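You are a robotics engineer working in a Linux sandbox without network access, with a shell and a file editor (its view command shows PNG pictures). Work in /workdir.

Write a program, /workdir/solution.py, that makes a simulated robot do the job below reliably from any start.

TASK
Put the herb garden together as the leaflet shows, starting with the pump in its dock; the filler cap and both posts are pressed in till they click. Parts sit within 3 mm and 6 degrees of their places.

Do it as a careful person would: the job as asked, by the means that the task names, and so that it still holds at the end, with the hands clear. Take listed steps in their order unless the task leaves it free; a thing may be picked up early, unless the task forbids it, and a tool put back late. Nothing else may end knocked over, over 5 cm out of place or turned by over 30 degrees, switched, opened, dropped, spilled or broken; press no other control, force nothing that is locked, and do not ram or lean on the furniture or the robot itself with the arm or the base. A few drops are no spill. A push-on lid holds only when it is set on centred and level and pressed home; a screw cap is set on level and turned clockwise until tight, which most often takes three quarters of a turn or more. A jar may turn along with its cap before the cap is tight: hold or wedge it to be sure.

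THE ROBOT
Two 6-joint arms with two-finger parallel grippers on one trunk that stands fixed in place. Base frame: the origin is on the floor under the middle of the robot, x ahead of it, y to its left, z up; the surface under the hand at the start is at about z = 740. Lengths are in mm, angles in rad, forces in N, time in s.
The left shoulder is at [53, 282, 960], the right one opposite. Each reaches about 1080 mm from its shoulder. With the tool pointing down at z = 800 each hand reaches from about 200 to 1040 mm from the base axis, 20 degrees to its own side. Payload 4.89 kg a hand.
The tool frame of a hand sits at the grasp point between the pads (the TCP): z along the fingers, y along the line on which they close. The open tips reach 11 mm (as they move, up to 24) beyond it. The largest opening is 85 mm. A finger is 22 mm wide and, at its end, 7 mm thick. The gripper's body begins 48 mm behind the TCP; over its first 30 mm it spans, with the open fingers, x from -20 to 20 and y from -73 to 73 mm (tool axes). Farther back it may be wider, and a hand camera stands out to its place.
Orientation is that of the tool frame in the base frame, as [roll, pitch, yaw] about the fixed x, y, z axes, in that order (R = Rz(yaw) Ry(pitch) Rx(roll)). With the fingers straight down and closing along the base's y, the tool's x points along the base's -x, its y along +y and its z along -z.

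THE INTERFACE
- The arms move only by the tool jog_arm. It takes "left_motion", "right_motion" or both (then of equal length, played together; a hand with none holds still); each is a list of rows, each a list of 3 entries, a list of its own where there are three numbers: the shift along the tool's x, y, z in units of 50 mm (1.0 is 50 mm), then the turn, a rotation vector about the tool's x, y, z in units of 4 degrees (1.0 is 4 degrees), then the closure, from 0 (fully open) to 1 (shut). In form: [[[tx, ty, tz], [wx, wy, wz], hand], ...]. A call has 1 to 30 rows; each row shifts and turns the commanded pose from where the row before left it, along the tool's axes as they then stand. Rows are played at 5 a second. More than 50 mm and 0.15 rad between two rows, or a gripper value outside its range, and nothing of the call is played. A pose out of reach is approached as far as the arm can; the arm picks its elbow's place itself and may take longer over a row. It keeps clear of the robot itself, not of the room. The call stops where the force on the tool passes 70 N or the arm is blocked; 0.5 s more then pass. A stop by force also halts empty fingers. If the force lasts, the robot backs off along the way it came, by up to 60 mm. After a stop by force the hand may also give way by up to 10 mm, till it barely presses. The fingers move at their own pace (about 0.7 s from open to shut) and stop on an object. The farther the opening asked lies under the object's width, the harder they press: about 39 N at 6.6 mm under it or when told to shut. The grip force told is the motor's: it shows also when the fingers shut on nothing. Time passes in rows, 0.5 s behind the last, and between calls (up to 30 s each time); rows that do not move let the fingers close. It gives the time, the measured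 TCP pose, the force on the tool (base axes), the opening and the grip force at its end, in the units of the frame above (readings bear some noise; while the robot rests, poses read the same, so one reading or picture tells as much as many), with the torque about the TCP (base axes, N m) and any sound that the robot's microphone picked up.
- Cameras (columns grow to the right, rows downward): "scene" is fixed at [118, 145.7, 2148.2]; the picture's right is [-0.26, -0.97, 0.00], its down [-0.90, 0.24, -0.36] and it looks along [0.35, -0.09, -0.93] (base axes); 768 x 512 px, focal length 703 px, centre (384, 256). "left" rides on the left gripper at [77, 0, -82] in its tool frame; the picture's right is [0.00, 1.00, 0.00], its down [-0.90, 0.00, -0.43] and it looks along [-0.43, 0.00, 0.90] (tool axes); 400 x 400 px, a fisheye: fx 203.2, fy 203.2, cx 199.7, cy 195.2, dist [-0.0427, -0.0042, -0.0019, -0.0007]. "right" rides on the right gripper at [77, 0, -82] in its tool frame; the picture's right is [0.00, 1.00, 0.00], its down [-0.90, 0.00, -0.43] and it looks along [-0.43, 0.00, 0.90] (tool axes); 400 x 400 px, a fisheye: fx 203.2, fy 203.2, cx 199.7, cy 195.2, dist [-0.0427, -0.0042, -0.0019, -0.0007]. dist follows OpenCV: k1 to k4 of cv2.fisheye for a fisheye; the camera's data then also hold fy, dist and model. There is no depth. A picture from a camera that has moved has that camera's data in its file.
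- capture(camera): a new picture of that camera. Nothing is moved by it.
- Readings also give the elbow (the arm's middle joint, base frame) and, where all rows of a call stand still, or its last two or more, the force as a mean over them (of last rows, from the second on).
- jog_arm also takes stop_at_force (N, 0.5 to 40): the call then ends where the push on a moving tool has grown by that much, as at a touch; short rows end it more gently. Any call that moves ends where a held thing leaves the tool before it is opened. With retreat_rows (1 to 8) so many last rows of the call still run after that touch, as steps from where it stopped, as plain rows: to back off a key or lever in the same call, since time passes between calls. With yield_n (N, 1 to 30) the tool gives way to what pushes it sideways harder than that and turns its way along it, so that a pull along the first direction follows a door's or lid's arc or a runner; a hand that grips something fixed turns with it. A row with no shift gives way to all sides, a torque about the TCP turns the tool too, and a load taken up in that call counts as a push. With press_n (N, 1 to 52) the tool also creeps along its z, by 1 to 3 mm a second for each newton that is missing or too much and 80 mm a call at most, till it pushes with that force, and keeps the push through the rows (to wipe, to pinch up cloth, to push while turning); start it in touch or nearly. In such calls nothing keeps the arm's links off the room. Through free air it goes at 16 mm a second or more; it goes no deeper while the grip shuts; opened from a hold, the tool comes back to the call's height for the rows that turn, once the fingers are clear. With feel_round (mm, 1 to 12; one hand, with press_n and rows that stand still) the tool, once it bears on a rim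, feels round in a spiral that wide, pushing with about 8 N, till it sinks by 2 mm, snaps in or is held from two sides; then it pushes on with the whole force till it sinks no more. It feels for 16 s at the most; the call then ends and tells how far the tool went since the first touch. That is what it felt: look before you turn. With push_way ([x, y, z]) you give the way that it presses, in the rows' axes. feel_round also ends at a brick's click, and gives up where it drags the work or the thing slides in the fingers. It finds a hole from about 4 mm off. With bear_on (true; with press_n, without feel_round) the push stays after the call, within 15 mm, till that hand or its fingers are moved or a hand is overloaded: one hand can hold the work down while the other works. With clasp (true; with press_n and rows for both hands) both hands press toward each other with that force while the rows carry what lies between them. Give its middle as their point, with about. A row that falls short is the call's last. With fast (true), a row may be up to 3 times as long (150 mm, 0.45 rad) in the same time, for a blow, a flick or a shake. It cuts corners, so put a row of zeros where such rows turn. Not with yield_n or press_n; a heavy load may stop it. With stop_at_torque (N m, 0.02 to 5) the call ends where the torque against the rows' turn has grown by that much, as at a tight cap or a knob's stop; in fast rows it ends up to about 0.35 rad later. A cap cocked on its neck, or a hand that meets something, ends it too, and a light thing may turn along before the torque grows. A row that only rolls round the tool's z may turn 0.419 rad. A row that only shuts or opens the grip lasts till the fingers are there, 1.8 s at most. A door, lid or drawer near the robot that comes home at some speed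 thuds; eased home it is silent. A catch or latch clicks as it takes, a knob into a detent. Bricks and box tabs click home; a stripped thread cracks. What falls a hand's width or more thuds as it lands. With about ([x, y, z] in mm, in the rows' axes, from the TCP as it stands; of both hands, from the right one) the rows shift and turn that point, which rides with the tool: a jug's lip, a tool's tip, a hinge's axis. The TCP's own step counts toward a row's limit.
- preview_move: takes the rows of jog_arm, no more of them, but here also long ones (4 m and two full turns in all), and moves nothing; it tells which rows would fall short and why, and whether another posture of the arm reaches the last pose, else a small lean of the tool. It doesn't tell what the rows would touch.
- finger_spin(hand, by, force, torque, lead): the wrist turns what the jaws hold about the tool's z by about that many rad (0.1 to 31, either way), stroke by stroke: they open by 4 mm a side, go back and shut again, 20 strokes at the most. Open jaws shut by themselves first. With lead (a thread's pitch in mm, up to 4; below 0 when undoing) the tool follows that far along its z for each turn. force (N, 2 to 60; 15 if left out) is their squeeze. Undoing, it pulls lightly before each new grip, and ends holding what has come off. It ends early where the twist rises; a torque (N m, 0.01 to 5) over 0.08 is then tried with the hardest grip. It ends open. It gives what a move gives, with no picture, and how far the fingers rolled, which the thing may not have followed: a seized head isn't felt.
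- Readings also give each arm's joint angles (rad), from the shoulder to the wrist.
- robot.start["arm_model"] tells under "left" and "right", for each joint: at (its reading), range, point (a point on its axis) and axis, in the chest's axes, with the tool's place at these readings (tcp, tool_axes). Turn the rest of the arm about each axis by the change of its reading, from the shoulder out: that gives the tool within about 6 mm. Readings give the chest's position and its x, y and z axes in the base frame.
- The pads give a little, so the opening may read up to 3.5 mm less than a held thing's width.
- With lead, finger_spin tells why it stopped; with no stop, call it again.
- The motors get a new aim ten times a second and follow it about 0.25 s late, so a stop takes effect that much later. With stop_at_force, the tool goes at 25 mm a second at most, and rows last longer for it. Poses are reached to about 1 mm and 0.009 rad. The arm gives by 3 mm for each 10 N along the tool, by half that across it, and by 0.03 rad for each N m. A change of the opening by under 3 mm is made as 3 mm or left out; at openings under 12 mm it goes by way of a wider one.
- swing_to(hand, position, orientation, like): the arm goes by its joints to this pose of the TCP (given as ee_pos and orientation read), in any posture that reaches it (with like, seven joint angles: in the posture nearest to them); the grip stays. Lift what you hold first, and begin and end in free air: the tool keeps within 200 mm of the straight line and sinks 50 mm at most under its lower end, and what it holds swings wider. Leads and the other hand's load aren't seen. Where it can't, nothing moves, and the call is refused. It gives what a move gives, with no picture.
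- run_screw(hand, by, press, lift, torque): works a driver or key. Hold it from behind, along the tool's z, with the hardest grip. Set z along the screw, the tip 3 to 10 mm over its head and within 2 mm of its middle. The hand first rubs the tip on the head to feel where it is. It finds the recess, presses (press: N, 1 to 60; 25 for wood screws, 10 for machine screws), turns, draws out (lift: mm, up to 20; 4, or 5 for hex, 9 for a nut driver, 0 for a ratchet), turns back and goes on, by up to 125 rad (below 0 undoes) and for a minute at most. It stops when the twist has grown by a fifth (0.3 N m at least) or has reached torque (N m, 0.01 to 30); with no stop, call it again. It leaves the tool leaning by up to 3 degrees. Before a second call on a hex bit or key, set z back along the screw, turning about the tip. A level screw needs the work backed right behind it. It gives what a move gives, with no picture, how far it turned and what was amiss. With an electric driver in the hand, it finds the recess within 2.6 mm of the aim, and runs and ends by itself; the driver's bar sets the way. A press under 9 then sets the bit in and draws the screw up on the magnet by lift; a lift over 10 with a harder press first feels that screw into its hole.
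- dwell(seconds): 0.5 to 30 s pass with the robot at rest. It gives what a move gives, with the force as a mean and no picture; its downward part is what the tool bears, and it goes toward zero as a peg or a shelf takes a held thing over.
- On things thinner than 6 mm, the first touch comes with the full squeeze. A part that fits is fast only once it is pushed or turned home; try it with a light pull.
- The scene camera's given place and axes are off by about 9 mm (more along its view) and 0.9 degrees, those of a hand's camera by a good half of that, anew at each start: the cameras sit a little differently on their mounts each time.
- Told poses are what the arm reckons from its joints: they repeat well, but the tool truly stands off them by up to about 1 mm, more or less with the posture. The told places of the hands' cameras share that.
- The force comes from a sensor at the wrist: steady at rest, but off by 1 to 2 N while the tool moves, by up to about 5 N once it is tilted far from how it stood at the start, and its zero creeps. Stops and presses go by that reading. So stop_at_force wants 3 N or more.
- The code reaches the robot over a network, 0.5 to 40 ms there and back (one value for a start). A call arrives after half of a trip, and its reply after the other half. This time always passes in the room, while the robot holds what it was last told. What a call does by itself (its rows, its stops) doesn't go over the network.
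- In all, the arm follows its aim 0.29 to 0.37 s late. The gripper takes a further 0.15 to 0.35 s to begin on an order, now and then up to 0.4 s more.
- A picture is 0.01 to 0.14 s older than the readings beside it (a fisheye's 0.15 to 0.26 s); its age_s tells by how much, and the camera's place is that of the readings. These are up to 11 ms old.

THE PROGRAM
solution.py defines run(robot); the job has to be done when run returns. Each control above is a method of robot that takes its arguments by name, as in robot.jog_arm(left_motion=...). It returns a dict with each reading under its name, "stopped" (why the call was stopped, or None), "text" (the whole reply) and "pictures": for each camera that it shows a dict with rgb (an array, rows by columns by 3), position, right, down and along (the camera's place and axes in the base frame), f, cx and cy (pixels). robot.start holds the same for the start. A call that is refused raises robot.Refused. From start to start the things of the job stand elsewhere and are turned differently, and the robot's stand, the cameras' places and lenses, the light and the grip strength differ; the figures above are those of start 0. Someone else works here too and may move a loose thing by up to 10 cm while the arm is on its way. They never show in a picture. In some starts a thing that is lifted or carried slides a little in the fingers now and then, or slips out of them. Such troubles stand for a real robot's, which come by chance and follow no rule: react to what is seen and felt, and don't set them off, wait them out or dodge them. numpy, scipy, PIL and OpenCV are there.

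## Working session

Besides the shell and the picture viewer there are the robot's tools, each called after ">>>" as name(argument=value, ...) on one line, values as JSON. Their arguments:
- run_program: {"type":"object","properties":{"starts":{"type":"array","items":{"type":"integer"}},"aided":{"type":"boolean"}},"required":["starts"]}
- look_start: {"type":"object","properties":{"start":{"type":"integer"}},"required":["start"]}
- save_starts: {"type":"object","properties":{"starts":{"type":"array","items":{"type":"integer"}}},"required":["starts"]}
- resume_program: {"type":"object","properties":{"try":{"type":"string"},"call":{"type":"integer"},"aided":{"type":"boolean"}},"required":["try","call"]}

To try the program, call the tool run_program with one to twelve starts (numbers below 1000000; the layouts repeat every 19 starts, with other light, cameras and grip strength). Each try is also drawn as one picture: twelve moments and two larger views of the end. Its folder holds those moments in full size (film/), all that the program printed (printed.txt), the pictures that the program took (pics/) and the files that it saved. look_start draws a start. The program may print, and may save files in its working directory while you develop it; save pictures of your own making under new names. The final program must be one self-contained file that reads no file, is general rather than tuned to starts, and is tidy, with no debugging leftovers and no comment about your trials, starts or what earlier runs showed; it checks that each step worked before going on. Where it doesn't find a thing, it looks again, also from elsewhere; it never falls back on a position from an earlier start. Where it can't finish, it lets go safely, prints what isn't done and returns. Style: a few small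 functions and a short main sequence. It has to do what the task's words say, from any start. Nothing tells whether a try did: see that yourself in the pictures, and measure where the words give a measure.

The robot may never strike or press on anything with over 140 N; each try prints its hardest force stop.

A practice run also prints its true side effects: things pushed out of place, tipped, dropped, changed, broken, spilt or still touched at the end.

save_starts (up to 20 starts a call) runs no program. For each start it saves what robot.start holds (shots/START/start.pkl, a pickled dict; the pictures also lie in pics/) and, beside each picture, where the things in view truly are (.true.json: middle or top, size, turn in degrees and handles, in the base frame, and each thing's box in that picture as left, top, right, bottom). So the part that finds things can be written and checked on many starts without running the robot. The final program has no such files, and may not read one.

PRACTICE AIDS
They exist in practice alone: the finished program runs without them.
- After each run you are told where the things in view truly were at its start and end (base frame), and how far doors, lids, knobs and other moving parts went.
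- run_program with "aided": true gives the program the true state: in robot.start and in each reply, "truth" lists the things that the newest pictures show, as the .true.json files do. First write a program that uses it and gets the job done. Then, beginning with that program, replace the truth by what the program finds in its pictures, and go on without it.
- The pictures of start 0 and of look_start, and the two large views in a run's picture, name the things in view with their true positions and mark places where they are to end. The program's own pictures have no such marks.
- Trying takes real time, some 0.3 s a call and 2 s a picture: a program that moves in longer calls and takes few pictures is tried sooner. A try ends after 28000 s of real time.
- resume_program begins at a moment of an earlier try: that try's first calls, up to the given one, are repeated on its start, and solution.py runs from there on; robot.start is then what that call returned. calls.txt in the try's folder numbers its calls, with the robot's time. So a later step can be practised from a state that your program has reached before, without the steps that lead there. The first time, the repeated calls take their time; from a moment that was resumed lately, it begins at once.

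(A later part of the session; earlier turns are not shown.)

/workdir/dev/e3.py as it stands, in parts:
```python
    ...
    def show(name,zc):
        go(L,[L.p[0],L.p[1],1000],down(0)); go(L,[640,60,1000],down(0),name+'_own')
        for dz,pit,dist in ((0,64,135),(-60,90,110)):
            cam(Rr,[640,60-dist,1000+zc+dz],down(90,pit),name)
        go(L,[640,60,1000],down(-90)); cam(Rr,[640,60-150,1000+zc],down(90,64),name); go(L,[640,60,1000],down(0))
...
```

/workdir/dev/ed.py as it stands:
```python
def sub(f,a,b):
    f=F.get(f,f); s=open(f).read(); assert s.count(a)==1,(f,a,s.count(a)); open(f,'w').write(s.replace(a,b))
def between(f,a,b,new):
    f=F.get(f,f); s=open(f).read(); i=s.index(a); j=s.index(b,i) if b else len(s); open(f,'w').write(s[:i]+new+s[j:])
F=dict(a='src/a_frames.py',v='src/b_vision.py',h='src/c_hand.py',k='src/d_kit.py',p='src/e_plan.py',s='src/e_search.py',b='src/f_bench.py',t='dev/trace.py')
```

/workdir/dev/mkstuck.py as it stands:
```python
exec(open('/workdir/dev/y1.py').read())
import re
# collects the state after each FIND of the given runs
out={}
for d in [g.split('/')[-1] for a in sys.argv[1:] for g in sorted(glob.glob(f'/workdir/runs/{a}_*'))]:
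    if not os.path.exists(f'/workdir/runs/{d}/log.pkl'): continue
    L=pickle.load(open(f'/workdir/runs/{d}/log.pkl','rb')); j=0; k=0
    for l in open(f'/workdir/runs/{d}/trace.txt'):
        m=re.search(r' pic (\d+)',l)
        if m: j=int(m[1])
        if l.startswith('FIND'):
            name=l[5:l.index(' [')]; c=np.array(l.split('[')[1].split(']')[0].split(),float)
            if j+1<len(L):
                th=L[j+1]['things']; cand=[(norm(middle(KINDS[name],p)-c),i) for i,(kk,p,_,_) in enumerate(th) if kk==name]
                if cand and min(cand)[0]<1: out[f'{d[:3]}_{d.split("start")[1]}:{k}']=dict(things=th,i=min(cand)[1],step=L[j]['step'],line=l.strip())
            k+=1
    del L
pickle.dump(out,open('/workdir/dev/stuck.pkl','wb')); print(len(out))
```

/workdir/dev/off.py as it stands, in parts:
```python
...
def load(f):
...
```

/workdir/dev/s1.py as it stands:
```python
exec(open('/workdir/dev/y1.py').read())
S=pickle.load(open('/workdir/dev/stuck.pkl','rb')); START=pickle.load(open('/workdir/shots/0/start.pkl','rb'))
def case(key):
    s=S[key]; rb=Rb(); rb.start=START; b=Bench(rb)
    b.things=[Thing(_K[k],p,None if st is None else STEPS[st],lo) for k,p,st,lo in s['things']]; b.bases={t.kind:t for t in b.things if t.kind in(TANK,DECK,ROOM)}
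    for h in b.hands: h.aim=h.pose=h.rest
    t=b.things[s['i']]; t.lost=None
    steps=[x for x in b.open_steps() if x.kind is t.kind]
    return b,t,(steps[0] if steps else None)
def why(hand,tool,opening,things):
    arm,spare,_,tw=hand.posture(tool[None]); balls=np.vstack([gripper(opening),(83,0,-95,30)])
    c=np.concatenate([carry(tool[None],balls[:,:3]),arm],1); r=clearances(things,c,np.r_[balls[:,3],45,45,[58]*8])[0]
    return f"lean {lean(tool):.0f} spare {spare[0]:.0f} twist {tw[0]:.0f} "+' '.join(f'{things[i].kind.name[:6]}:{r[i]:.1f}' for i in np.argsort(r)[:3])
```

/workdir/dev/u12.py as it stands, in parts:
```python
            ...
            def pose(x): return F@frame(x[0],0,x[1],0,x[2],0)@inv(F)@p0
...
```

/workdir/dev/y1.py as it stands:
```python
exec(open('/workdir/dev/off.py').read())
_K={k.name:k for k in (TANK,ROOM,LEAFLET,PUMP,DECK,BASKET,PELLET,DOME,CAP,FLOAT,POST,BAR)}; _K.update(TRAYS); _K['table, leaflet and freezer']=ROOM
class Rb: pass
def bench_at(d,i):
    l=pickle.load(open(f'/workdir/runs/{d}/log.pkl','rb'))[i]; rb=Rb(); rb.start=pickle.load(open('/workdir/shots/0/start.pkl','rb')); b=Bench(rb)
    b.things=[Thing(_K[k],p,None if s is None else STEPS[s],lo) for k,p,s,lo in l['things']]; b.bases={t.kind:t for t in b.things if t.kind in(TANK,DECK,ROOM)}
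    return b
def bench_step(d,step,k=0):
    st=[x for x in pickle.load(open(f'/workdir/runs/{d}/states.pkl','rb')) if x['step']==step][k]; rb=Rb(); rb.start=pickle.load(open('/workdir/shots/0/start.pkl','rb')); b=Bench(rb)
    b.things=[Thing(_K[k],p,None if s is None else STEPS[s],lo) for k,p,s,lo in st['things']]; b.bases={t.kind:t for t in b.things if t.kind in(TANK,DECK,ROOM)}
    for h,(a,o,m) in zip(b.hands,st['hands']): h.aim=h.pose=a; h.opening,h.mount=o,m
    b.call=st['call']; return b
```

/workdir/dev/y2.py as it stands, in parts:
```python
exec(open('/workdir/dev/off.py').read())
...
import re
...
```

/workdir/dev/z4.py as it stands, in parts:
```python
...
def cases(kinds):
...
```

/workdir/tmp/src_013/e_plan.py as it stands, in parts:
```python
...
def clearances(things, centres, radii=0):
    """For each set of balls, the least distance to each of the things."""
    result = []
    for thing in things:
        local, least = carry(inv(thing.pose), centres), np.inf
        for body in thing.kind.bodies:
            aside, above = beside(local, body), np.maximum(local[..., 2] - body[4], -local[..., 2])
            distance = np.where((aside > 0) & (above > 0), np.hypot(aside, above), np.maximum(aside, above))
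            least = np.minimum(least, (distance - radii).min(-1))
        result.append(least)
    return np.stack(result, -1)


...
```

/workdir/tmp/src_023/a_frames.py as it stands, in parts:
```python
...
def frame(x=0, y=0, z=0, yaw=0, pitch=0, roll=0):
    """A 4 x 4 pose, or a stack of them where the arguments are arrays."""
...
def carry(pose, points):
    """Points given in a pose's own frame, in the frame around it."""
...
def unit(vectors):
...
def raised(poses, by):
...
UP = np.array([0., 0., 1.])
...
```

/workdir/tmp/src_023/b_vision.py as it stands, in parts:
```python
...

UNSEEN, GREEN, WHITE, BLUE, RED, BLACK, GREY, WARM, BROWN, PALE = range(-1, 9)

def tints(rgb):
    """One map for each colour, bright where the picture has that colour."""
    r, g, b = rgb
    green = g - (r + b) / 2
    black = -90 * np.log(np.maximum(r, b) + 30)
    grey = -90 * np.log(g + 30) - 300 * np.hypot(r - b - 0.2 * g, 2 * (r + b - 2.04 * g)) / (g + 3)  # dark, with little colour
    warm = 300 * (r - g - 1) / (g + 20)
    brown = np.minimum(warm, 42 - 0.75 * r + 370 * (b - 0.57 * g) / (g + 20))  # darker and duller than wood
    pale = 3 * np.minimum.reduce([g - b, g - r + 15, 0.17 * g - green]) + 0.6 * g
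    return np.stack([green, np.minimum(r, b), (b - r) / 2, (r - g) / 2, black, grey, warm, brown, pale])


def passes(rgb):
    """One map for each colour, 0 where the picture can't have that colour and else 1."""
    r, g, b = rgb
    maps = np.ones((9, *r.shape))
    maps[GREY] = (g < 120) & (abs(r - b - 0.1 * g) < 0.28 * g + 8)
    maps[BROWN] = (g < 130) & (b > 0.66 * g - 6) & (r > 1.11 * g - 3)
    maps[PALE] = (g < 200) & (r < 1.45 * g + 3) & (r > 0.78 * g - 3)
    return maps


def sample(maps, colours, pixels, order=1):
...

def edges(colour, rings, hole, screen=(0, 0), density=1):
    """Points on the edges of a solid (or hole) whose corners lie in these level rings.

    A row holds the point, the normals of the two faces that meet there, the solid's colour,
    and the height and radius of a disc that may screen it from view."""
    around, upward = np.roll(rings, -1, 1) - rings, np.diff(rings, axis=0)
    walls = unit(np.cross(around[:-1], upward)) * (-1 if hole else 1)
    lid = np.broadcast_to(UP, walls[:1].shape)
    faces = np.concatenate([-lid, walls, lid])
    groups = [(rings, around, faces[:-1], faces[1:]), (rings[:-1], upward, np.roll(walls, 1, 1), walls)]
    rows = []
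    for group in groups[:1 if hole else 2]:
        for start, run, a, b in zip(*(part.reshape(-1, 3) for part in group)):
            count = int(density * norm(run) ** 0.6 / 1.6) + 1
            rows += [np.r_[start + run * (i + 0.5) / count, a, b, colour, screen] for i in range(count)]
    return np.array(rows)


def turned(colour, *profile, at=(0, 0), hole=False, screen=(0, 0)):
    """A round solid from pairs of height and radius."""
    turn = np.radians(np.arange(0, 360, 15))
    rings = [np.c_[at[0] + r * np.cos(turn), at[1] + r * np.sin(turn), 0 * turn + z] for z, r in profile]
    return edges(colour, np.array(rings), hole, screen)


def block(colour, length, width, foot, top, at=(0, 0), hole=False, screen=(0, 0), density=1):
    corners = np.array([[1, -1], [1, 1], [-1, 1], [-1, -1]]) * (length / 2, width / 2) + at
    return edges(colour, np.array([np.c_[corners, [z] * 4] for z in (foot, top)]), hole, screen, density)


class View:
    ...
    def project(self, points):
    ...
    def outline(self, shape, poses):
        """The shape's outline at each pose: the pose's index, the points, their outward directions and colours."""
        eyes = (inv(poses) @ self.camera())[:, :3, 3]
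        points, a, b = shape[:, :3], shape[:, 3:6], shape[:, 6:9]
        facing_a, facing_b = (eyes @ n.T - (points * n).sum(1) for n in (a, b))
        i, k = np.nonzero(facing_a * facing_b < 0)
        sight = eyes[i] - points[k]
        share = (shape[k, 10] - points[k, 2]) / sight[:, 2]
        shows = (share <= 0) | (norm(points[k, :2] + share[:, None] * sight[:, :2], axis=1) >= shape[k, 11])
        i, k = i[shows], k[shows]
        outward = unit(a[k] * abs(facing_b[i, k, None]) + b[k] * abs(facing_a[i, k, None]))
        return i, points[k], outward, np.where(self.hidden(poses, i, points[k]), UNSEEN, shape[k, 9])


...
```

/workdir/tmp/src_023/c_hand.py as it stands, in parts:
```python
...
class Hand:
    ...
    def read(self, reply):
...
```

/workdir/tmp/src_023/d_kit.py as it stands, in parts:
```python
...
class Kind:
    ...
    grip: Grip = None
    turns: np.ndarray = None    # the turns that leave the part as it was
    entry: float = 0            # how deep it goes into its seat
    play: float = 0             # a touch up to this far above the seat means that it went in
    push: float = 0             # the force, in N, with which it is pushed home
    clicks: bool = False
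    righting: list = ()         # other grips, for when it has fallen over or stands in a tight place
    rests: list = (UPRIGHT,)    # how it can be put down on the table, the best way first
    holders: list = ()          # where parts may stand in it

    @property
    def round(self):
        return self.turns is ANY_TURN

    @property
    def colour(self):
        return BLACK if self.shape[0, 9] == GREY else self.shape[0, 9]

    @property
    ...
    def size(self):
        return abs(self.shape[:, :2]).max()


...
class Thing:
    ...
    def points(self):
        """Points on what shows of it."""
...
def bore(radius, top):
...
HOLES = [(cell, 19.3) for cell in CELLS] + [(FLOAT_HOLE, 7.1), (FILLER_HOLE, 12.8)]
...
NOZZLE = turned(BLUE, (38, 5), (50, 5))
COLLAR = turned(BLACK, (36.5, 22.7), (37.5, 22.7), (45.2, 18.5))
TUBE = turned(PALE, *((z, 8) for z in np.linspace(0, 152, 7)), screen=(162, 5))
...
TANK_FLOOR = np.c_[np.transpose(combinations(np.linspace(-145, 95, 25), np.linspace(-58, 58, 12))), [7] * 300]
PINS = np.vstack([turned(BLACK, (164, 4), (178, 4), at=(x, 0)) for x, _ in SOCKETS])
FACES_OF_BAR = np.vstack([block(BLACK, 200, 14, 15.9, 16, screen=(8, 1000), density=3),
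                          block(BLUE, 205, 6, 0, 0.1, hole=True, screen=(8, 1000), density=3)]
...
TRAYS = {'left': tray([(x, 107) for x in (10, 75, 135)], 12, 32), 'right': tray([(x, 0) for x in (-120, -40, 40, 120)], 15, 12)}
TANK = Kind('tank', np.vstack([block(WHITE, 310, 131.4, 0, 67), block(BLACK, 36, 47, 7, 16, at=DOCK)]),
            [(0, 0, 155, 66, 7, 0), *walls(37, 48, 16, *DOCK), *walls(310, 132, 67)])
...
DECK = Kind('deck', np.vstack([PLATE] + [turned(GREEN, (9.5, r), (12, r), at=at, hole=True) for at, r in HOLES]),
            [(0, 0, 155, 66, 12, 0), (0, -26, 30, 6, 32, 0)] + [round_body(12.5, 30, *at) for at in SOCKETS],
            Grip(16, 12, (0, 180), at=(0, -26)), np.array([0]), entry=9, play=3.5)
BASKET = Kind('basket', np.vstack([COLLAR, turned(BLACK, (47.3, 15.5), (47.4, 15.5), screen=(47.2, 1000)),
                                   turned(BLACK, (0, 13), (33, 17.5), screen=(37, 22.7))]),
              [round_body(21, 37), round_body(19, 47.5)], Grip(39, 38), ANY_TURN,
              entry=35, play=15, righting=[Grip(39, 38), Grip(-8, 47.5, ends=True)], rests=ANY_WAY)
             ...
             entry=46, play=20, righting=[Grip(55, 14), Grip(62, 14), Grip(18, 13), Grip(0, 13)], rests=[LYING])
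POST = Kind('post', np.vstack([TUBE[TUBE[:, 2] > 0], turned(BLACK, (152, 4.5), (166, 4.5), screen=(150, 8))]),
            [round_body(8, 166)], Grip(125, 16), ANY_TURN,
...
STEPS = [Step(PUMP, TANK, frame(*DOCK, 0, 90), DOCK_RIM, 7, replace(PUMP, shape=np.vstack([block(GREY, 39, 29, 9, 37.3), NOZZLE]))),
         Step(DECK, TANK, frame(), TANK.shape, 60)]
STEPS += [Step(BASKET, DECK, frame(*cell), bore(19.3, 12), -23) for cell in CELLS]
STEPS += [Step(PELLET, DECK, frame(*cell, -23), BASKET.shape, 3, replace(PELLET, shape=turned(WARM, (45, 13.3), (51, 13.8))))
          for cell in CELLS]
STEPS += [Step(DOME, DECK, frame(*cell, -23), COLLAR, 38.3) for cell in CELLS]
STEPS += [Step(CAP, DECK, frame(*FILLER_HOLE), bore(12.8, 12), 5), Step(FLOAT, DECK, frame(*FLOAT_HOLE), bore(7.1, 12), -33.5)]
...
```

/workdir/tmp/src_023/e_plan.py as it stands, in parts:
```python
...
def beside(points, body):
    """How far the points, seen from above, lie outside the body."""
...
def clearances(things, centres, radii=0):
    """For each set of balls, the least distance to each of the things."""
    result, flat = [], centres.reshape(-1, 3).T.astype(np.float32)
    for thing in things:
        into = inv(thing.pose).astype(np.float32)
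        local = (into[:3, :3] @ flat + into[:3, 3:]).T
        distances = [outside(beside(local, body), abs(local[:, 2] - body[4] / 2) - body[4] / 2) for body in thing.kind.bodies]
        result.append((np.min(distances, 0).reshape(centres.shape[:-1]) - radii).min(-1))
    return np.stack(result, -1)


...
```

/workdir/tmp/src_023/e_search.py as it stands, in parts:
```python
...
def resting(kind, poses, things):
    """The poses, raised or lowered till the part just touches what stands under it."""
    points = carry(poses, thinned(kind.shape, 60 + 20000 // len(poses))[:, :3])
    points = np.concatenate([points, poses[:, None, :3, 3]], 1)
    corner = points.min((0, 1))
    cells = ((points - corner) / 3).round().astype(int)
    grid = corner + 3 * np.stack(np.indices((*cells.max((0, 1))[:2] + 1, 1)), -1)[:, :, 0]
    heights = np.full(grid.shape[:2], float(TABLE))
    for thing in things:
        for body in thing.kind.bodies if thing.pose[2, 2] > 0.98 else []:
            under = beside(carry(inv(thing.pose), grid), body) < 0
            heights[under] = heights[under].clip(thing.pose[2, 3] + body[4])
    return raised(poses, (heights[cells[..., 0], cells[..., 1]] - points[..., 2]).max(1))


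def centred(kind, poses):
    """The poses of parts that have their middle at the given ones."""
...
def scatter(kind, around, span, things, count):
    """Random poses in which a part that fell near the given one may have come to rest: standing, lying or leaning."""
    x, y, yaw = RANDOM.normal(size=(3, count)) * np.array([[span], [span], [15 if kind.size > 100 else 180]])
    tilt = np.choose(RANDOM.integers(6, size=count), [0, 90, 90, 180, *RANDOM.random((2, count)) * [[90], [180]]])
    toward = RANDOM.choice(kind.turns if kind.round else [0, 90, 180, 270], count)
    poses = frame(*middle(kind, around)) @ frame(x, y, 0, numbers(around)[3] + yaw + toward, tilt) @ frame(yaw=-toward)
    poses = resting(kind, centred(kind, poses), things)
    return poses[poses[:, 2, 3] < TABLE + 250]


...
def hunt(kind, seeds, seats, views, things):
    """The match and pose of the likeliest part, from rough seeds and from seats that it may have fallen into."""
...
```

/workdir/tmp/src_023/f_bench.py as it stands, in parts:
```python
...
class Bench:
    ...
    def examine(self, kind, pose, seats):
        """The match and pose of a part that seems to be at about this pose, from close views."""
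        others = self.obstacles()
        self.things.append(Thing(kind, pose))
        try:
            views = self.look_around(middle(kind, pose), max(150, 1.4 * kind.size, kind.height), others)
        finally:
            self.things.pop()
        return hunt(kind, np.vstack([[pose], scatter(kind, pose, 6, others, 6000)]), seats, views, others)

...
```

```bash
cd /workdir; export OMP_NUM_THREADS=1
python - <<'E'
exec(open('dev/ed.py').read())
sub('s',"""    for thing in things:
        for body in thing.kind.bodies if thing.pose[2, 2] > 0.98 else []:
            under = beside(carry(inv(thing.pose), grid), body) < 0
            heights[under] = heights[under].clip(thing.pose[2, 3] + body[4])
""","""    for thing in things:
        local = carry(inv(thing.pose), grid)
        for body in thing.kind.bodies if thing.pose[2, 2] > 0.98 else []:
            under = beside(local, body) < 0
            heights[under] = heights[under].clip(thing.pose[2, 3] + body[4])
""")
sub('s',"""    poses = resting(kind, centred(kind, poses), things)
""","""    poses = np.vstack([resting(kind, some, things) for some in np.array_split(centred(kind, poses), count // 6000)])
""")
E
timeout 250 python -W ignore dev/y2.py 023_start407:0 023_start407:2 023_start409:4 023_start409:6 023_start416:0 023_start407:8 023_start414:2 023_start412:1; cat dev/z4.py dev/z4.sh dev/z6.py
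```

```text
# z4.py make | z4.py KINDS [part parts] : benchmark of hunt on the logged close views of lost parts
exec(open('/workdir/dev/y1.py').read())
F='/workdir/dev/close.pkl'
if sys.argv[1]=='make':
    C=pickle.load(open(F,'rb')) if os.path.exists(F) else []; done={c[0] for c in C}
    for d in sorted(os.listdir('/workdir/runs')):
        if int(d[:3])<13 or d in done or not os.path.exists(f'/workdir/runs/{d}/log.pkl'): continue
        L=runlog(d); i=0; seen=Counter()
        while i<len(L):
            l=L[i]
            if not l['name'].startswith('examine/look_around'): i+=1; continue
            ids=[j for j in range(i,min(i+3,len(L))) if L[j]['name']==l['name']]; i+=len(ids)
            if len(ids)<3: continue
            k,near,_,_=l['things'][-1]; kind=_K[k]; things=[t for t in l['things'][:-1] if t[3] is None]
            known=[middle(kind,p) for n,p,*_ in things if n==k]
            T=[t for j in ids for t in L[j]['truth'] or [] if t['name']==NM.get(k) and all(norm(np.array(t['centre'])-c)>8 for c in known) and norm(np.array(t['centre'])-middle(kind,near))<25]
            if not T: continue
            key=(k,tuple(np.round(np.array(T[0]['centre'])/4))); seen[key]+=1
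            if seen[key]>3 or T[0]['tilt']<5 and kind is not PUMP and RANDOM.random()<.6: continue
            wide=[j for j in range(max(ids[0]-3,0),ids[0]) if L[j]['name'].startswith('find/')]
            pack=lambda js:[(L[j]['pic'],L[j]['pose'],L[j]['width'],L[j]['view'].hand.mount,L[j]['view'].hand.gains) for j in js]
            C.append((d,ids[0],k,near,things,pack(ids),pack(wide),T[0]))
    pickle.dump(C,open(F,'wb')); print(Counter(c[2] for c in C)); sys.exit()
def views(ls):
    out=[]; h=H()
    for pic,pose,w,m,g in ls: h.pose,h.width,h.mount,h.gains=pose,w,m,g; out.append(View(h,pic))
    return out
def cases(kinds):
    for d,i,k,near,things,cl,wide,t in pickle.load(open(F,'rb')):
        if kinds=='all' or k[:4] in kinds.split(','): yield d,i,_K[k],near,[Thing(_K[n],p,None if s is None else STEPS[s]) for n,p,s,_ in things],views(cl),views(wide),t
if __name__=='__main__':
    part,parts=map(int,sys.argv[2:4] or (0,1)); n=bad=0; E=[]
    if os.path.exists('/tmp/variant.py'): exec(open('/tmp/variant.py').read())
    for j,(d,i,kind,near,o,vs,wide,t) in enumerate(cases(sys.argv[1])):
        if j%parts!=part: continue
        val,q=hunt(kind,np.vstack([[near],scatter(kind,near,6,o,6000)]),[],vs,o); n+=1
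        e,tl=(99,0) if q is None else (norm(middle(kind,q)-t['centre']),angle(q[:3,2],UP)); E.append((min(e,10),min(abs(tl-t['tilt']),20),val))
        if e>4 or abs(tl-t['tilt'])>9 or val<SURE: bad+=e>4 or abs(tl-t['tilt'])>9; print(d,i,kind.name,t['centre'],t['tilt'],f'-> {val:.2f} err {e:.0f} tilt {tl:.0f}',flush=True)
    print('bad',bad,'of',n,np.mean(E,0))
export OMP_NUM_THREADS=1; cd /workdir; python -W ignore dev/z4.py $1 0 2 > /tmp/o1 2>&1 & python -W ignore dev/z4.py $1 1 2 > /tmp/o2 2>&1; wait; cat /tmp/o1 /tmp/o2 | sort
# z6.py RUN:i ... : a close benchmark case, with the found pose drawn
import sys; A=sys.argv[1:]; sys.argv=['x','none']; __name__='z'
exec(open('/workdir/dev/z4.py').read())
if os.path.exists('/tmp/variant.py'): exec(open('/tmp/variant.py').read())
ims=[]
for d,i,kind,near,o,vs,wide,t in cases('all'):
    if f'{d}:{i}' not in A: continue
    t0=time.time(); val,q=hunt(kind,np.vstack([[near],scatter(kind,near,6,o,6000)]),[],vs,o); print(d,i,t,f'{val:.2f}',middle(kind,q),angle(q[:3,2],UP),time.time()-t0)
    for v in vs:
        im=crop(v,t['centre'],55,220,[(kind.shape,q)]); cv2.putText(im,f"{i} {score(kind.shape,q,[v]):.2f}",(2,12),0,.4,(255,255,0),1); ims.append(im)
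save('/tmp/a.png',grid(ims,6))
```

View /tmp/a.png

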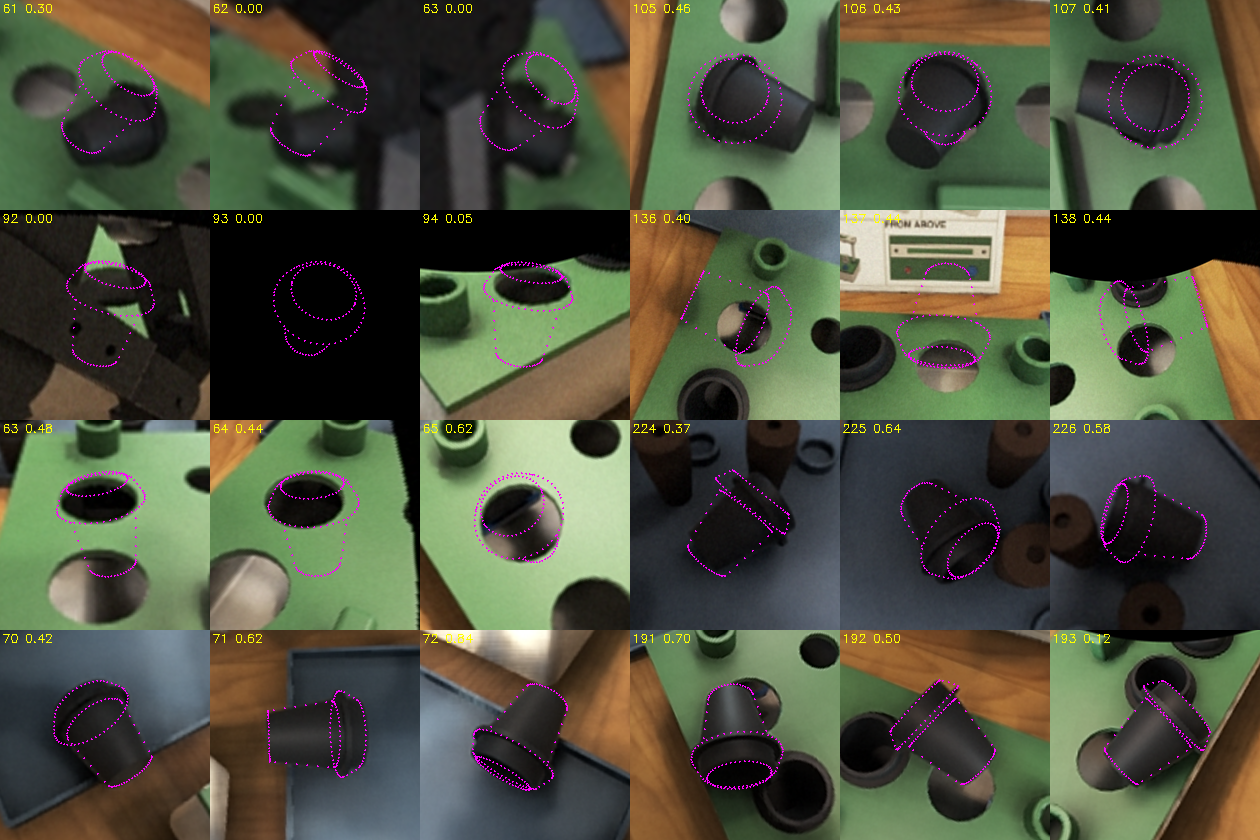

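```bash
cd /workdir; export OMP_NUM_THREADS=1; timeout 500 python -W ignore dev/z4.py make; cat > /tmp/q.py <<'E'
import pickle,numpy as np
for d,lo,hi in (('023_start409',70,150),('023_start416',25,70)):
    L=pickle.load(open(f'/workdir/runs/{d}/log.pkl','rb')); seen=set()
    for i,l in enumerate(L[lo:hi]):
        for t in l['truth'] or []:
            if t['name']=='grow basket':
                k=tuple(np.round(np.array(t['centre'])/5).astype(int)*5)
                if k not in seen: seen.add(k); print(d,i+lo,l['name'],t['centre'],t['tilt'])
E
python /tmp/q.py; grep -n -B3 -A12 "let go for practice" runs/023_start409/trace.txt | sed -n 17,50p | cut -c1-170; grep -n "LEADS" runs/023_start409/trace.txt | head -12; ls runs/023_start409
```

```text
Counter({'pump': 81, 'pellet': 63, 'dome': 45, 'basket': 41, 'float stick': 27, 'light bar': 19, 'deck': 10, 'filler cap': 7})
023_start409 70 inspect/look_around/look_at [866.0, 72.0, 801.0] 0
023_start409 70 inspect/look_around/look_at [865.0, 15.0, 801.0] 0
023_start409 70 inspect/look_around/look_at [866.0, -42.0, 801.0] 0
023_start409 70 inspect/look_around/look_at [944.0, -291.0, 762.0] 77
023_start416 25 install/calibrate/look_from [635.0, -253.0, 768.0] 0
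023_start416 25 install/calibrate/look_from [716.0, -268.0, 768.0] 0
023_start416 25 install/calibrate/look_from [796.0, -267.0, 768.0] 0
023_start416 25 install/calibrate/look_from [885.0, -238.0, 768.0] 0
023_start416 30 inspect/look_around/look_at [47.0, -456.0, 18.0] 77
249-LEADS 3 [array([911.5,  63.9]), array([ 755.9, -272.3])]
--
331-TAKE basket w38 right pitch 10 plan 26
332-  #251 t778 r install/bring/put n4 [ 934.2 -238.9  931.    51.3  -10.2    0.1] lag[ 0.1 -1.   0.3] w36.8 F[ 0.4  0.4 -0.3] HELD [ 935.7 -236.8  867.3] true-est [ 0.3 
333-  #252 t779 r install/bring/put n2 [ 934.2 -238.9  931.1   51.3  -10.2    0.1] lag[ 0.1 -1.   0.4] w36.8 F[ 0.5  0.5 -0.6] HELD [ 935.7 -236.8  867.4] true-est [ 0.3 
334:TROUBLE install the basket was let go for practice
335:Looking again, as the basket was let go for practice.
336-  #254 t782 r run/let_go/grip n1 [ 875.4 -118.9  930.5   58.9   -9.9    0.1] lag[-0.2  0.4  0.1] w58.9 F[ 0.2  0.3 -0.2]   
337-  #255 t784 r run/let_go/move n4 [ 875.1 -118.8  990.9   58.9   -9.9    0.1] lag[-0.4  0.4  0.5] w58.9 F[ 0.4  0.1 -0.7]   
338-  #256 t789 r travel/park/move n21 [ 370.4 -400.2 1079.8    0.2   -0.2   -0.3] lag[ 0.4 -0.2 -0.2] w58.9 F[ 0.6  0.8 -0.1]   
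339-  #257 t794 l look_at/travel/move n20 [841.8 141.  969.4  89.8  10.    0. ] lag[0.1 0.3 0.9] w85.1 F[1.  0.1 0.6]   
340-  #258 pic 68
341-  #259 t799 l look_at/travel/move n23 [799.9  16.2 972.8 -30.2 -10.3   0.1] lag[0.5 0.1 0.3] w85.1 F[ 1.4  0.8 -0.3]   
342-  #260 pic 69
343-  #261 t803 l look_at/travel/move n16 [ 850.7   -5.7 1027.9   30.3  -30.1   -0.2] lag[-0.2 -0.1  0.3] w85.1 F[ 2.5  1.1 -0.9]   
344-  #262 pic 70
345-INSPECT [844.7 -12.9 740.  -90.4] lost ['basket']
346-  #263 t809 l overview/park/move n21 [ 370.   399.2 1080.    -0.1    0.2   -0. ] lag[ 0.  -0.8  0. ] w85.1 F[ 1.4 -0.4  0.2]   
347-LEADS 4 [array([ 975.2, -276. ])]
--
757-TAKE pellet w27 right pitch 30 plan 43
758-  #601 t2092 r install/bring/put n2 [ 840.9 -457.6  931.8  -60.   -30.     0.1] lag[ 0.1 -0.1 -0.3] w26.4 F[-0.5 -0.2 -0.5] HELD [ 844.1 -462.9  861.6] true-est [-0.1
759-  #602 t2093 r install/bring/put n2 [ 840.8 -457.5  931.7  -60.   -30.1    0.1] lag[-0.   0.  -0.4] w26.4 F[-0.5  0.  -0.2] HELD [ 844.  -462.8  861.5] true-est [-0. 
760:TROUBLE install the pellet was let go for practice
761:Looking again, as the pellet was let go for practice.
762-  #604 t2096 r run/let_go/grip n1 [ 845.4 -358.3  975.   -57.7  -30.2    0.2] lag[ 0.   0.  -0.8] w48.8 F[-0.6 -0.1 -0.5]   
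763-  #605 t2097 r run/let_go/move n4 [ 845.3 -358.2 1034.6  -57.7  -30.2    0.2] lag[-0.1  0.1 -1. ] w48.8 F[-0.1  0.2 -0.4]   
764-  #606 t2102 r look_at/travel/move n19 [ 836.4  -18.5  976.7 -119.7    9.9   -0.1] lag[-0.8  0.3 -1.3] w84.8 F[ 0.   0.9 -0.5]   
765-  #607 pic 196
766-  #608 t2108 r look_at/travel/move n23 [790.6 -17.1 968.9   0.2 -10.1  -0.1] lag[-1.1 -0.7 -1.3] w84.8 F[ 0.1  0.2 -0.7]   
767-  #609 pic 197
768-  #610 t2112 r look_at/travel/move n19 [ 840.8 -166.1  965.5  -90.2    9.9   -0.4] lag[-0.2  0.  -0.6] w84.8 F[-0.3  1.3 -0.8]   
769-  #611 pic 198
770-INSPECT [844.7 -12.5 740.  -90.3] lost ['pellet']
82:LEADS 0 [array([712.6, 270.8]), array([702.5, 314.6]), array([749.1, 262.1])]
115:LEADS 1 [array([723.2, -52.5]), array([738.8, 423.8])]
149:LEADS 2 [array([722.5, -60.7]), array([738.7, 423.7])]
249:LEADS 3 [array([911.5,  63.9]), array([ 755.9, -272.3])]
347:LEADS 4 [array([ 975.2, -276. ])]
424:LEADS 5 []
493:LEADS 6 []
564:LEADS 7 []
634:LEADS 8 []
772:LEADS 9 [array([ 854.7, -445.6])]
803:LEADS 10 []
841:LEADS 11 []
calls.txt
film
film.png
log.pkl
pics
printed.txt
scenes.pkl
solution.py
states.pkl
trace.txt
```

```bash
cd /workdir; export OMP_NUM_THREADS=1; time bash dev/z4.sh bask; cat > /tmp/q.py <<'E'
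import sys; sys.argv=['x','none']; __name__='z'
exec(open('/workdir/dev/z4.py').read())
R=[]; n=0
for d,i,kind,near,o,vs,wide,t in cases('bask'):
    for v in vs:
        c=np.array(t['centre']); P=c+np.random.default_rng(0).normal(size=(60,3)).clip(-1.5,1.5)*6
        R.append(sample(v.rgb,np.arange(3)[:,None],v.project(P)).T)
R=np.vstack(R); R=R[np.isfinite(R).all(1)]; r,g,b=R.T
print(len(R)); q=[.5,2,10,50,90,98,99.5]
for nme,x in dict(g=g,green=(g-np.maximum(r,b)),greenrel=(g-np.maximum(r,b))/(g+10),warm=(r-b)/(g+10)).items(): print(nme,np.percentile(x,q))
E
python -W ignore /tmp/q.py
```

```text
020_start63 85 basket [917.0, -96.0, 801.0] 0 -> 0.70 err 31 tilt 180
020_start64 67 basket [909.0, -352.0, 766.0] 91 -> 0.55 err 3 tilt 118
020_start64 73 basket [909.0, -352.0, 766.0] 91 -> 0.60 err 2 tilt 91
020_start65 76 basket [869.0, -97.0, 801.0] 0 -> 0.56 err 31 tilt 176
020_start67 76 basket [867.0, -98.0, 801.0] 0 -> 0.60 err 38 tilt 142
023_start407 105 basket [861.0, 19.0, 824.0] 107 -> 0.41 err 13 tilt 169
023_start407 123 basket [861.0, 19.0, 825.0] 106 -> 0.48 err 13 tilt 37
023_start407 206 basket [898.0, -274.0, 762.0] 77 -> 0.41 err 1 tilt 79
023_start407 224 basket [898.0, -274.0, 762.0] 77 -> 0.42 err 1 tilt 80
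023_start407 235 basket [895.0, -273.0, 762.0] 77 -> 0.62 err 4 tilt 52
023_start407 84 basket [861.0, 19.0, 824.0] 107 -> 0.46 err 15 tilt 105
023_start409 153 basket [944.0, -291.0, 762.0] 77 -> 0.36 err 52 tilt 84
023_start409 159 basket [944.0, -291.0, 762.0] 77 -> 0.46 err 43 tilt 48
023_start409 170 basket [944.0, -291.0, 762.0] 77 -> 0.41 err 49 tilt 56
023_start409 57 basket [866.0, 72.0, 801.0] 0 -> 0.53 err 30 tilt 151
023_start412 185 basket [786.0, -131.0, 831.0] 73 -> 0.59 err 2 tilt 76
023_start412 191 basket [786.0, -131.0, 831.0] 73 -> 0.60 err 2 tilt 73
023_start414 64 basket [869.0, -217.0, 766.0] 94 -> 0.57 err 7 tilt 45
023_start417 58 basket [816.0, 121.0, 801.0] 0 -> 0.46 err 37 tilt 145
023_start417 75 basket [816.0, -47.0, 801.0] 0 -> 0.67 err 35 tilt 180
bad 7 of 21 [3.83 6.79 0.68]
bad 8 of 20 [4.3  7.9  0.69]
7380
g [ 0.    0.    1.17 24.1  54.22 69.74 80.46]
green [-6.67 -5.31 -3.62 -1.47  0.06  0.78  1.23]
greenrel [-0.18 -0.15 -0.11 -0.04  0.    0.05  0.08]
warm [-0.12 -0.08 -0.02  0.06  0.16  0.23  0.27]
real	3m2.405s
user	5m51.812s
sys	0m2.217s
```

```bash
cd /workdir; export OMP_NUM_THREADS=1; python - <<'E'
exec(open('dev/ed.py').read())
sub('v',"UNSEEN, GREEN, WHITE, BLUE, RED, BLACK, GREY, WARM, BROWN, PALE = range(-1, 9)","UNSEEN, GREEN, WHITE, BLUE, RED, DARK, BLACK, GREY, WARM, BROWN, PALE = range(-1, 10)")
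sub('v',"    black = -90 * np.log(np.maximum(r, b) + 30)\n","    dark = -90 * np.log(np.maximum(r, b) + 30)\n")
sub('v',"(r - g) / 2, black, grey,","(r - g) / 2, dark, dark, grey,")
sub('v','''    """One map for each colour, 0 where the picture can't have that colour and else 1."""
    r, g, b = rgb
    maps = np.ones((9, *r.shape))
''','''    """One map for each colour: 1 where the picture may have that colour, 0 where not, and less where it clearly has another."""
    r, g, b = rgb
    maps = np.ones((PALE + 1, *r.shape))
    maps[BLACK] = np.where((g < 110) & (g < np.maximum(r, b) + 4) & (abs(r - b - 0.06 * g) < 0.22 * g + 6), 1, -0.5)
''')
sub('v','''def edges(colour, rings, hole, screen=(0, 0), density=1):''','''def edges(colour, rings, hole=False, screen=(0, 0), core=(0, 0), density=1):''')
sub('v','''    A row holds the point, the normals of the two faces that meet there, the solid's colour,
    and the height and radius of a disc that may screen it from view."""''','''    A row holds the point, the normals of the two faces that meet there, the solid's colour, and twice a height
    and a radius: of a disc that may screen it from view, and of a core of its own colour, against which it does not show."""''')
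sub('v',"a, b, colour, screen] for","a, b, colour, screen, core] for")
sub('v',"def turned(colour, *profile, at=(0, 0), hole=False, screen=(0, 0)):","def turned(colour, *profile, at=(0, 0), **options):")
sub('v',"return edges(colour, np.array(rings), hole, screen)","return edges(colour, np.array(rings), **options)")
sub('v',"at=(0, 0), hole=False, screen=(0, 0), density=1):\n    corners","at=(0, 0), **options):\n    corners")
sub('v',"for z in (foot, top)]), hole, screen, density)","for z in (foot, top)]), **options)")
sub('v',"""        i, k = i[shows], k[shows]
""","""        if shape[:, 13].any():
            shows &= norm(np.cross(points[k] - shape[k, 12:13] * UP, unit(sight)), axis=1) >= shape[k, 13]
        i, k = i[shows], k[shows]
""")
sub('k',"COLLAR = turned(BLACK, (36.5, 22.7), (37.5, 22.7), (45.2, 18.5))","""COLLAR = (36.5, 22.7), (37.5, 22.7), (45.2, 18.5)
MOUTH = turned(BLACK, (47.3, 15.5), (47.4, 15.5), screen=(47.2, 1000))
BASKET_TOP = np.vstack([turned(BLACK, *COLLAR), MOUTH])""")
sub('k',"turned(BLACK, (164, 4)","turned(DARK, (164, 4)")
sub('k',"block(BLACK, 200, 14","block(DARK, 200, 14")
sub('k',"block(BLACK, 36, 47","block(DARK, 36, 47")
sub('k',"turned(BLACK, (152, 4.5)","turned(DARK, (152, 4.5)")
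sub('k',"""np.vstack([COLLAR, turned(BLACK, (47.3, 15.5), (47.4, 15.5), screen=(47.2, 1000)),
                                   turned(BLACK, (0, 13), (33, 17.5), screen=(37, 22.7))]),""","""np.vstack([turned(BLACK, *COLLAR, core=(30, 17.5)), MOUTH,
                                   turned(BLACK, (0, 13), (33, 17.5), screen=(37, 22.7), core=(37, 19.5))]),""")
sub('k',"bore(19.3, 12), -23) for cell","bore(19.3, 12), -23, replace(BASKET, shape=BASKET_TOP)) for cell")
sub('k',"frame(*cell, -23), BASKET.shape, 3,","frame(*cell, -23), BASKET_TOP, 3,")
sub('k',"frame(*cell, -23), COLLAR, 38.3)","frame(*cell, -23), turned(BLACK, *COLLAR), 38.3)")
sub('k',"""    holders: list = ()          # where parts may stand in it
""","""    holders: list = ()          # where parts may stand in it
    holes: list = ()            # the places and radii at which parts may sink into it
""")
sub('k',"np.array([0]), entry=9, play=3.5)","np.array([0]), entry=9, play=3.5, holes=HOLES[:4])")
sub('s',"""        for body in thing.kind.bodies if thing.pose[2, 2] > 0.98 else []:
            under = beside(local, body) < 0
""","""        solid = np.all([norm(local[..., :2] - at, axis=-1) > radius for at, radius in thing.kind.holes], 0)
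        for body in thing.kind.bodies if thing.pose[2, 2] > 0.98 else []:
            under = solid & (beside(local, body) < 0)
""")
E
grep -n "BLACK" src/*.py | cut -c1-140
python - <<'E'
s=open('/workdir/dev/z4.py').read()
s=s.replace("val,q=hunt(kind,np.vstack([[near],scatter(kind,near,6,o,6000)]),[],vs,o); n+=1","val,q=hunt(kind,np.vstack([[near],scatter(kind,near,6,o,6000)]),seats_of(kind,o),vs,o); n+=1")
s=s.replace("if __name__=='__main__':","""def seats_of(kind,o):
    B={t.kind:t for t in o}
    return [(s.looks,raised(B[s.base].pose@s.place,s.height)) for s in STEPS if s.kind is kind and s.base in B and (s.base is TANK or B[DECK].step) and not any(t.step is s for t in o)]
if __name__=='__main__':""")
open('/workdir/dev/z4.py','w').write(s)
s=open('/workdir/dev/z6.py').read().replace(",[],vs,o)",",seats_of(kind,o),vs,o)"); open('/workdir/dev/z6.py','w').write(s)
E
time bash dev/z4.sh bask
```

```text
src/b_vision.py:3:UNSEEN, GREEN, WHITE, BLUE, RED, DARK, BLACK, GREY, WARM, BROWN, PALE = range(-1, 10)
src/b_vision.py:22:    maps[BLACK] = np.where((g < 110) & (g < np.maximum(r, b) + 4) & (abs(r - b - 0.06 * g) < 0.22 * g + 6), 1, -0.5)
src/d_kit.py:43:        return BLACK if self.shape[0, 9] == GREY else self.shape[0, 9]
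src/d_kit.py:118:MOUTH = turned(BLACK, (47.3, 15.5), (47.4, 15.5), screen=(47.2, 1000))
src/d_kit.py:119:BASKET_TOP = np.vstack([turned(BLACK, *COLLAR), MOUTH])
src/d_kit.py:143:BASKET = Kind('basket', np.vstack([turned(BLACK, *COLLAR, core=(30, 17.5)), MOUTH,
src/d_kit.py:144:                                   turned(BLACK, (0, 13), (33, 17.5), screen=(37, 22.7), core=(37, 19.5))]),
src/d_kit.py:173:STEPS += [Step(DOME, DECK, frame(*cell, -23), turned(BLACK, *COLLAR), 38.3) for cell in CELLS]
020_start67 48 basket [855.0, -18.0, 837.0] 0 -> 0.84 err 4 tilt 0
023_start407 105 basket [861.0, 19.0, 824.0] 107 -> 0.38 err 11 tilt 157
023_start407 123 basket [861.0, 19.0, 825.0] 106 -> 0.41 err 9 tilt 153
023_start407 206 basket [898.0, -274.0, 762.0] 77 -> 0.54 err 1 tilt 102
023_start407 224 basket [898.0, -274.0, 762.0] 77 -> 0.56 err 2 tilt 77
023_start407 235 basket [895.0, -273.0, 762.0] 77 -> 0.69 err 2 tilt 97
023_start409 153 basket [944.0, -291.0, 762.0] 77 -> 0.44 err 10 tilt 180
023_start409 159 basket [944.0, -291.0, 762.0] 77 -> 0.47 err 10 tilt 166
023_start409 170 basket [944.0, -291.0, 762.0] 77 -> 0.45 err 8 tilt 88
bad 2 of 20 [1.76 2.35 0.85]
bad 6 of 21 [2.43 5.15 0.78]
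real	2m43.363s
user	5m10.806s
sys	0m2.493s
```

```bash
cd /workdir; export OMP_NUM_THREADS=1; timeout 400 python -W ignore dev/z6.py 023_start407:105 023_start407:84 023_start407:206 023_start407:235 023_start409:153 023_start409:170 020_start67:48 023_start407:224
```

```text
020_start67 48 {'name': 'grow basket', 'centre': [855.0, -18.0, 837.0], 'size': [42.0, 42.0, 48.0], 'yaw': -103.0, 'tilt': 0, 'foot_top_z': [813.0, 860.0]} 0.83 [857.41 -18.66 833.24] 1.4787793334710982e-06 8.793038845062256
023_start407 84 {'name': 'grow basket', 'centre': [861.0, 19.0, 824.0], 'size': [42.0, 42.0, 48.0], 'yaw': 71.0, 'tilt': 107, 'foot_top_z': [794.0, 855.0]} 0.72 [861.37  18.99 824.04] 107.76400999972729 7.765275955200195
023_start407 105 {'name': 'grow basket', 'centre': [861.0, 19.0, 824.0], 'size': [42.0, 42.0, 48.0], 'yaw': 71.0, 'tilt': 107, 'foot_top_z': [794.0, 855.0]} 0.37 [862.62  16.26 838.24] 158.72237108413537 7.959150791168213
023_start407 206 {'name': 'grow basket', 'centre': [898.0, -274.0, 762.0], 'size': [42.0, 42.0, 48.0], 'yaw': -51.0, 'tilt': 77, 'foot_top_z': [736.0, 788.0]} 0.53 [ 898.1  -274.59  760.18] 102.89152127272992 5.81796932220459
023_start407 224 {'name': 'grow basket', 'centre': [898.0, -274.0, 762.0], 'size': [42.0, 42.0, 48.0], 'yaw': -51.0, 'tilt': 77, 'foot_top_z': [736.0, 788.0]} 0.56 [ 896.54 -273.43  760.22] 76.2663276013791 6.346073389053345
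023_start407 235 {'name': 'grow basket', 'centre': [895.0, -273.0, 762.0], 'size': [42.0, 42.0, 48.0], 'yaw': -43.0, 'tilt': 77, 'foot_top_z': [736.0, 788.0]} 0.71 [ 894.85 -273.1   761.39] 104.85999637938215 6.474449634552002
023_start409 153 {'name': 'grow basket', 'centre': [944.0, -291.0, 762.0], 'size': [42.0, 42.0, 48.0], 'yaw': 4.0, 'tilt': 77, 'foot_top_z': [736.0, 788.0]} 0.43 [ 935.48 -291.29  762.7 ] 179.99999879258172 6.705790996551514
023_start409 170 {'name': 'grow basket', 'centre': [944.0, -291.0, 762.0], 'size': [42.0, 42.0, 48.0], 'yaw': 4.0, 'tilt': 77, 'foot_top_z': [736.0, 788.0]} 0.27 [ 949.71 -299.71  821.42] 101.85749595001688 6.296154022216797
```

View /tmp/a.png

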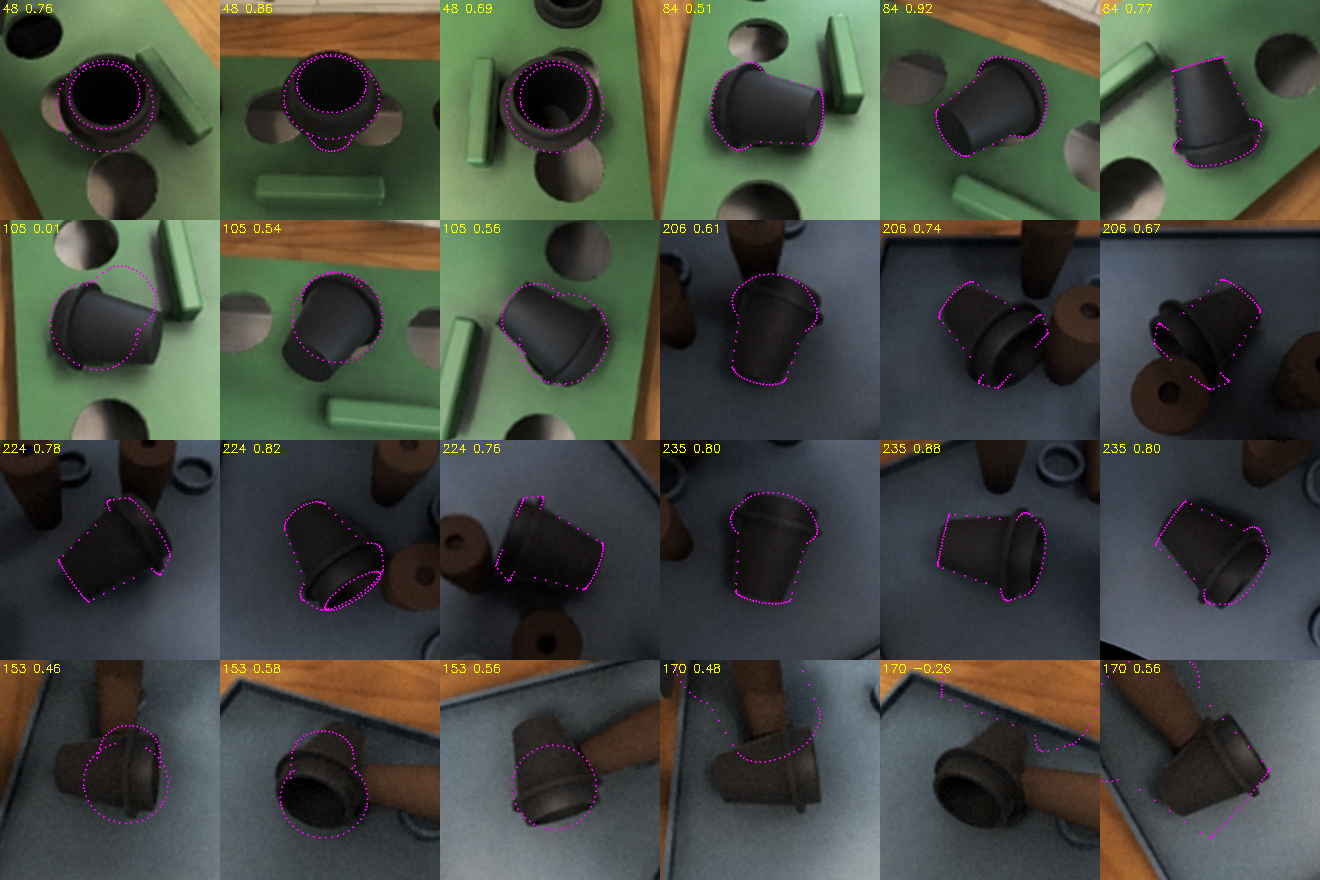

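```bash
cd /workdir; export OMP_NUM_THREADS=1; python - <<'E'
exec(open('dev/ed.py').read())
sub('s','''    """The poses, raised or lowered till the part just touches what stands under it."""''','''    """The poses, raised or lowered till the part just touches the table, a large part or a seated one."""''')
sub('s',"""    for thing in things:
        local = carry(inv(thing.pose), grid)
""","""    for thing in [thing for thing in things if thing.pose[2, 2] > 0.98 and (thing.step or thing.kind.size > 100)]:
        local = carry(inv(thing.pose), grid)
""")
sub('s',"for body in thing.kind.bodies if thing.pose[2, 2] > 0.98 else []:","for body in thing.kind.bodies:")
sub('k',"""        return abs(self.shape[:, :2]).max()
""","""        return abs(self.shape[:, :2]).max() if self.shape is not None else max(self.bodies[0][2:4])
""")
sub('b',"scatter(kind, pose, 6, others, 6000)","scatter(kind, pose, 9, others, 18000)")
for f in 'dev/z4.py','dev/z6.py': sub(f,"scatter(kind,near,6,o,6000)","scatter(kind,near,9,o,18000)")
E
time bash dev/z4.sh bask
```

```text
023_start407 105 basket [861.0, 19.0, 824.0] 107 -> 0.00 err 99 tilt 0
023_start407 123 basket [861.0, 19.0, 825.0] 106 -> 0.39 err 10 tilt 149
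023_start409 153 basket [944.0, -291.0, 762.0] 77 -> 0.53 err 7 tilt 105
023_start409 159 basket [944.0, -291.0, 762.0] 77 -> 0.57 err 10 tilt 99
023_start409 170 basket [944.0, -291.0, 762.0] 77 -> 0.61 err 9 tilt 128
bad 2 of 20 [1.78 2.27 0.86]
bad 3 of 21 [2.26 3.85 0.78]
real	3m13.138s
user	6m5.517s
sys	0m2.833s
```

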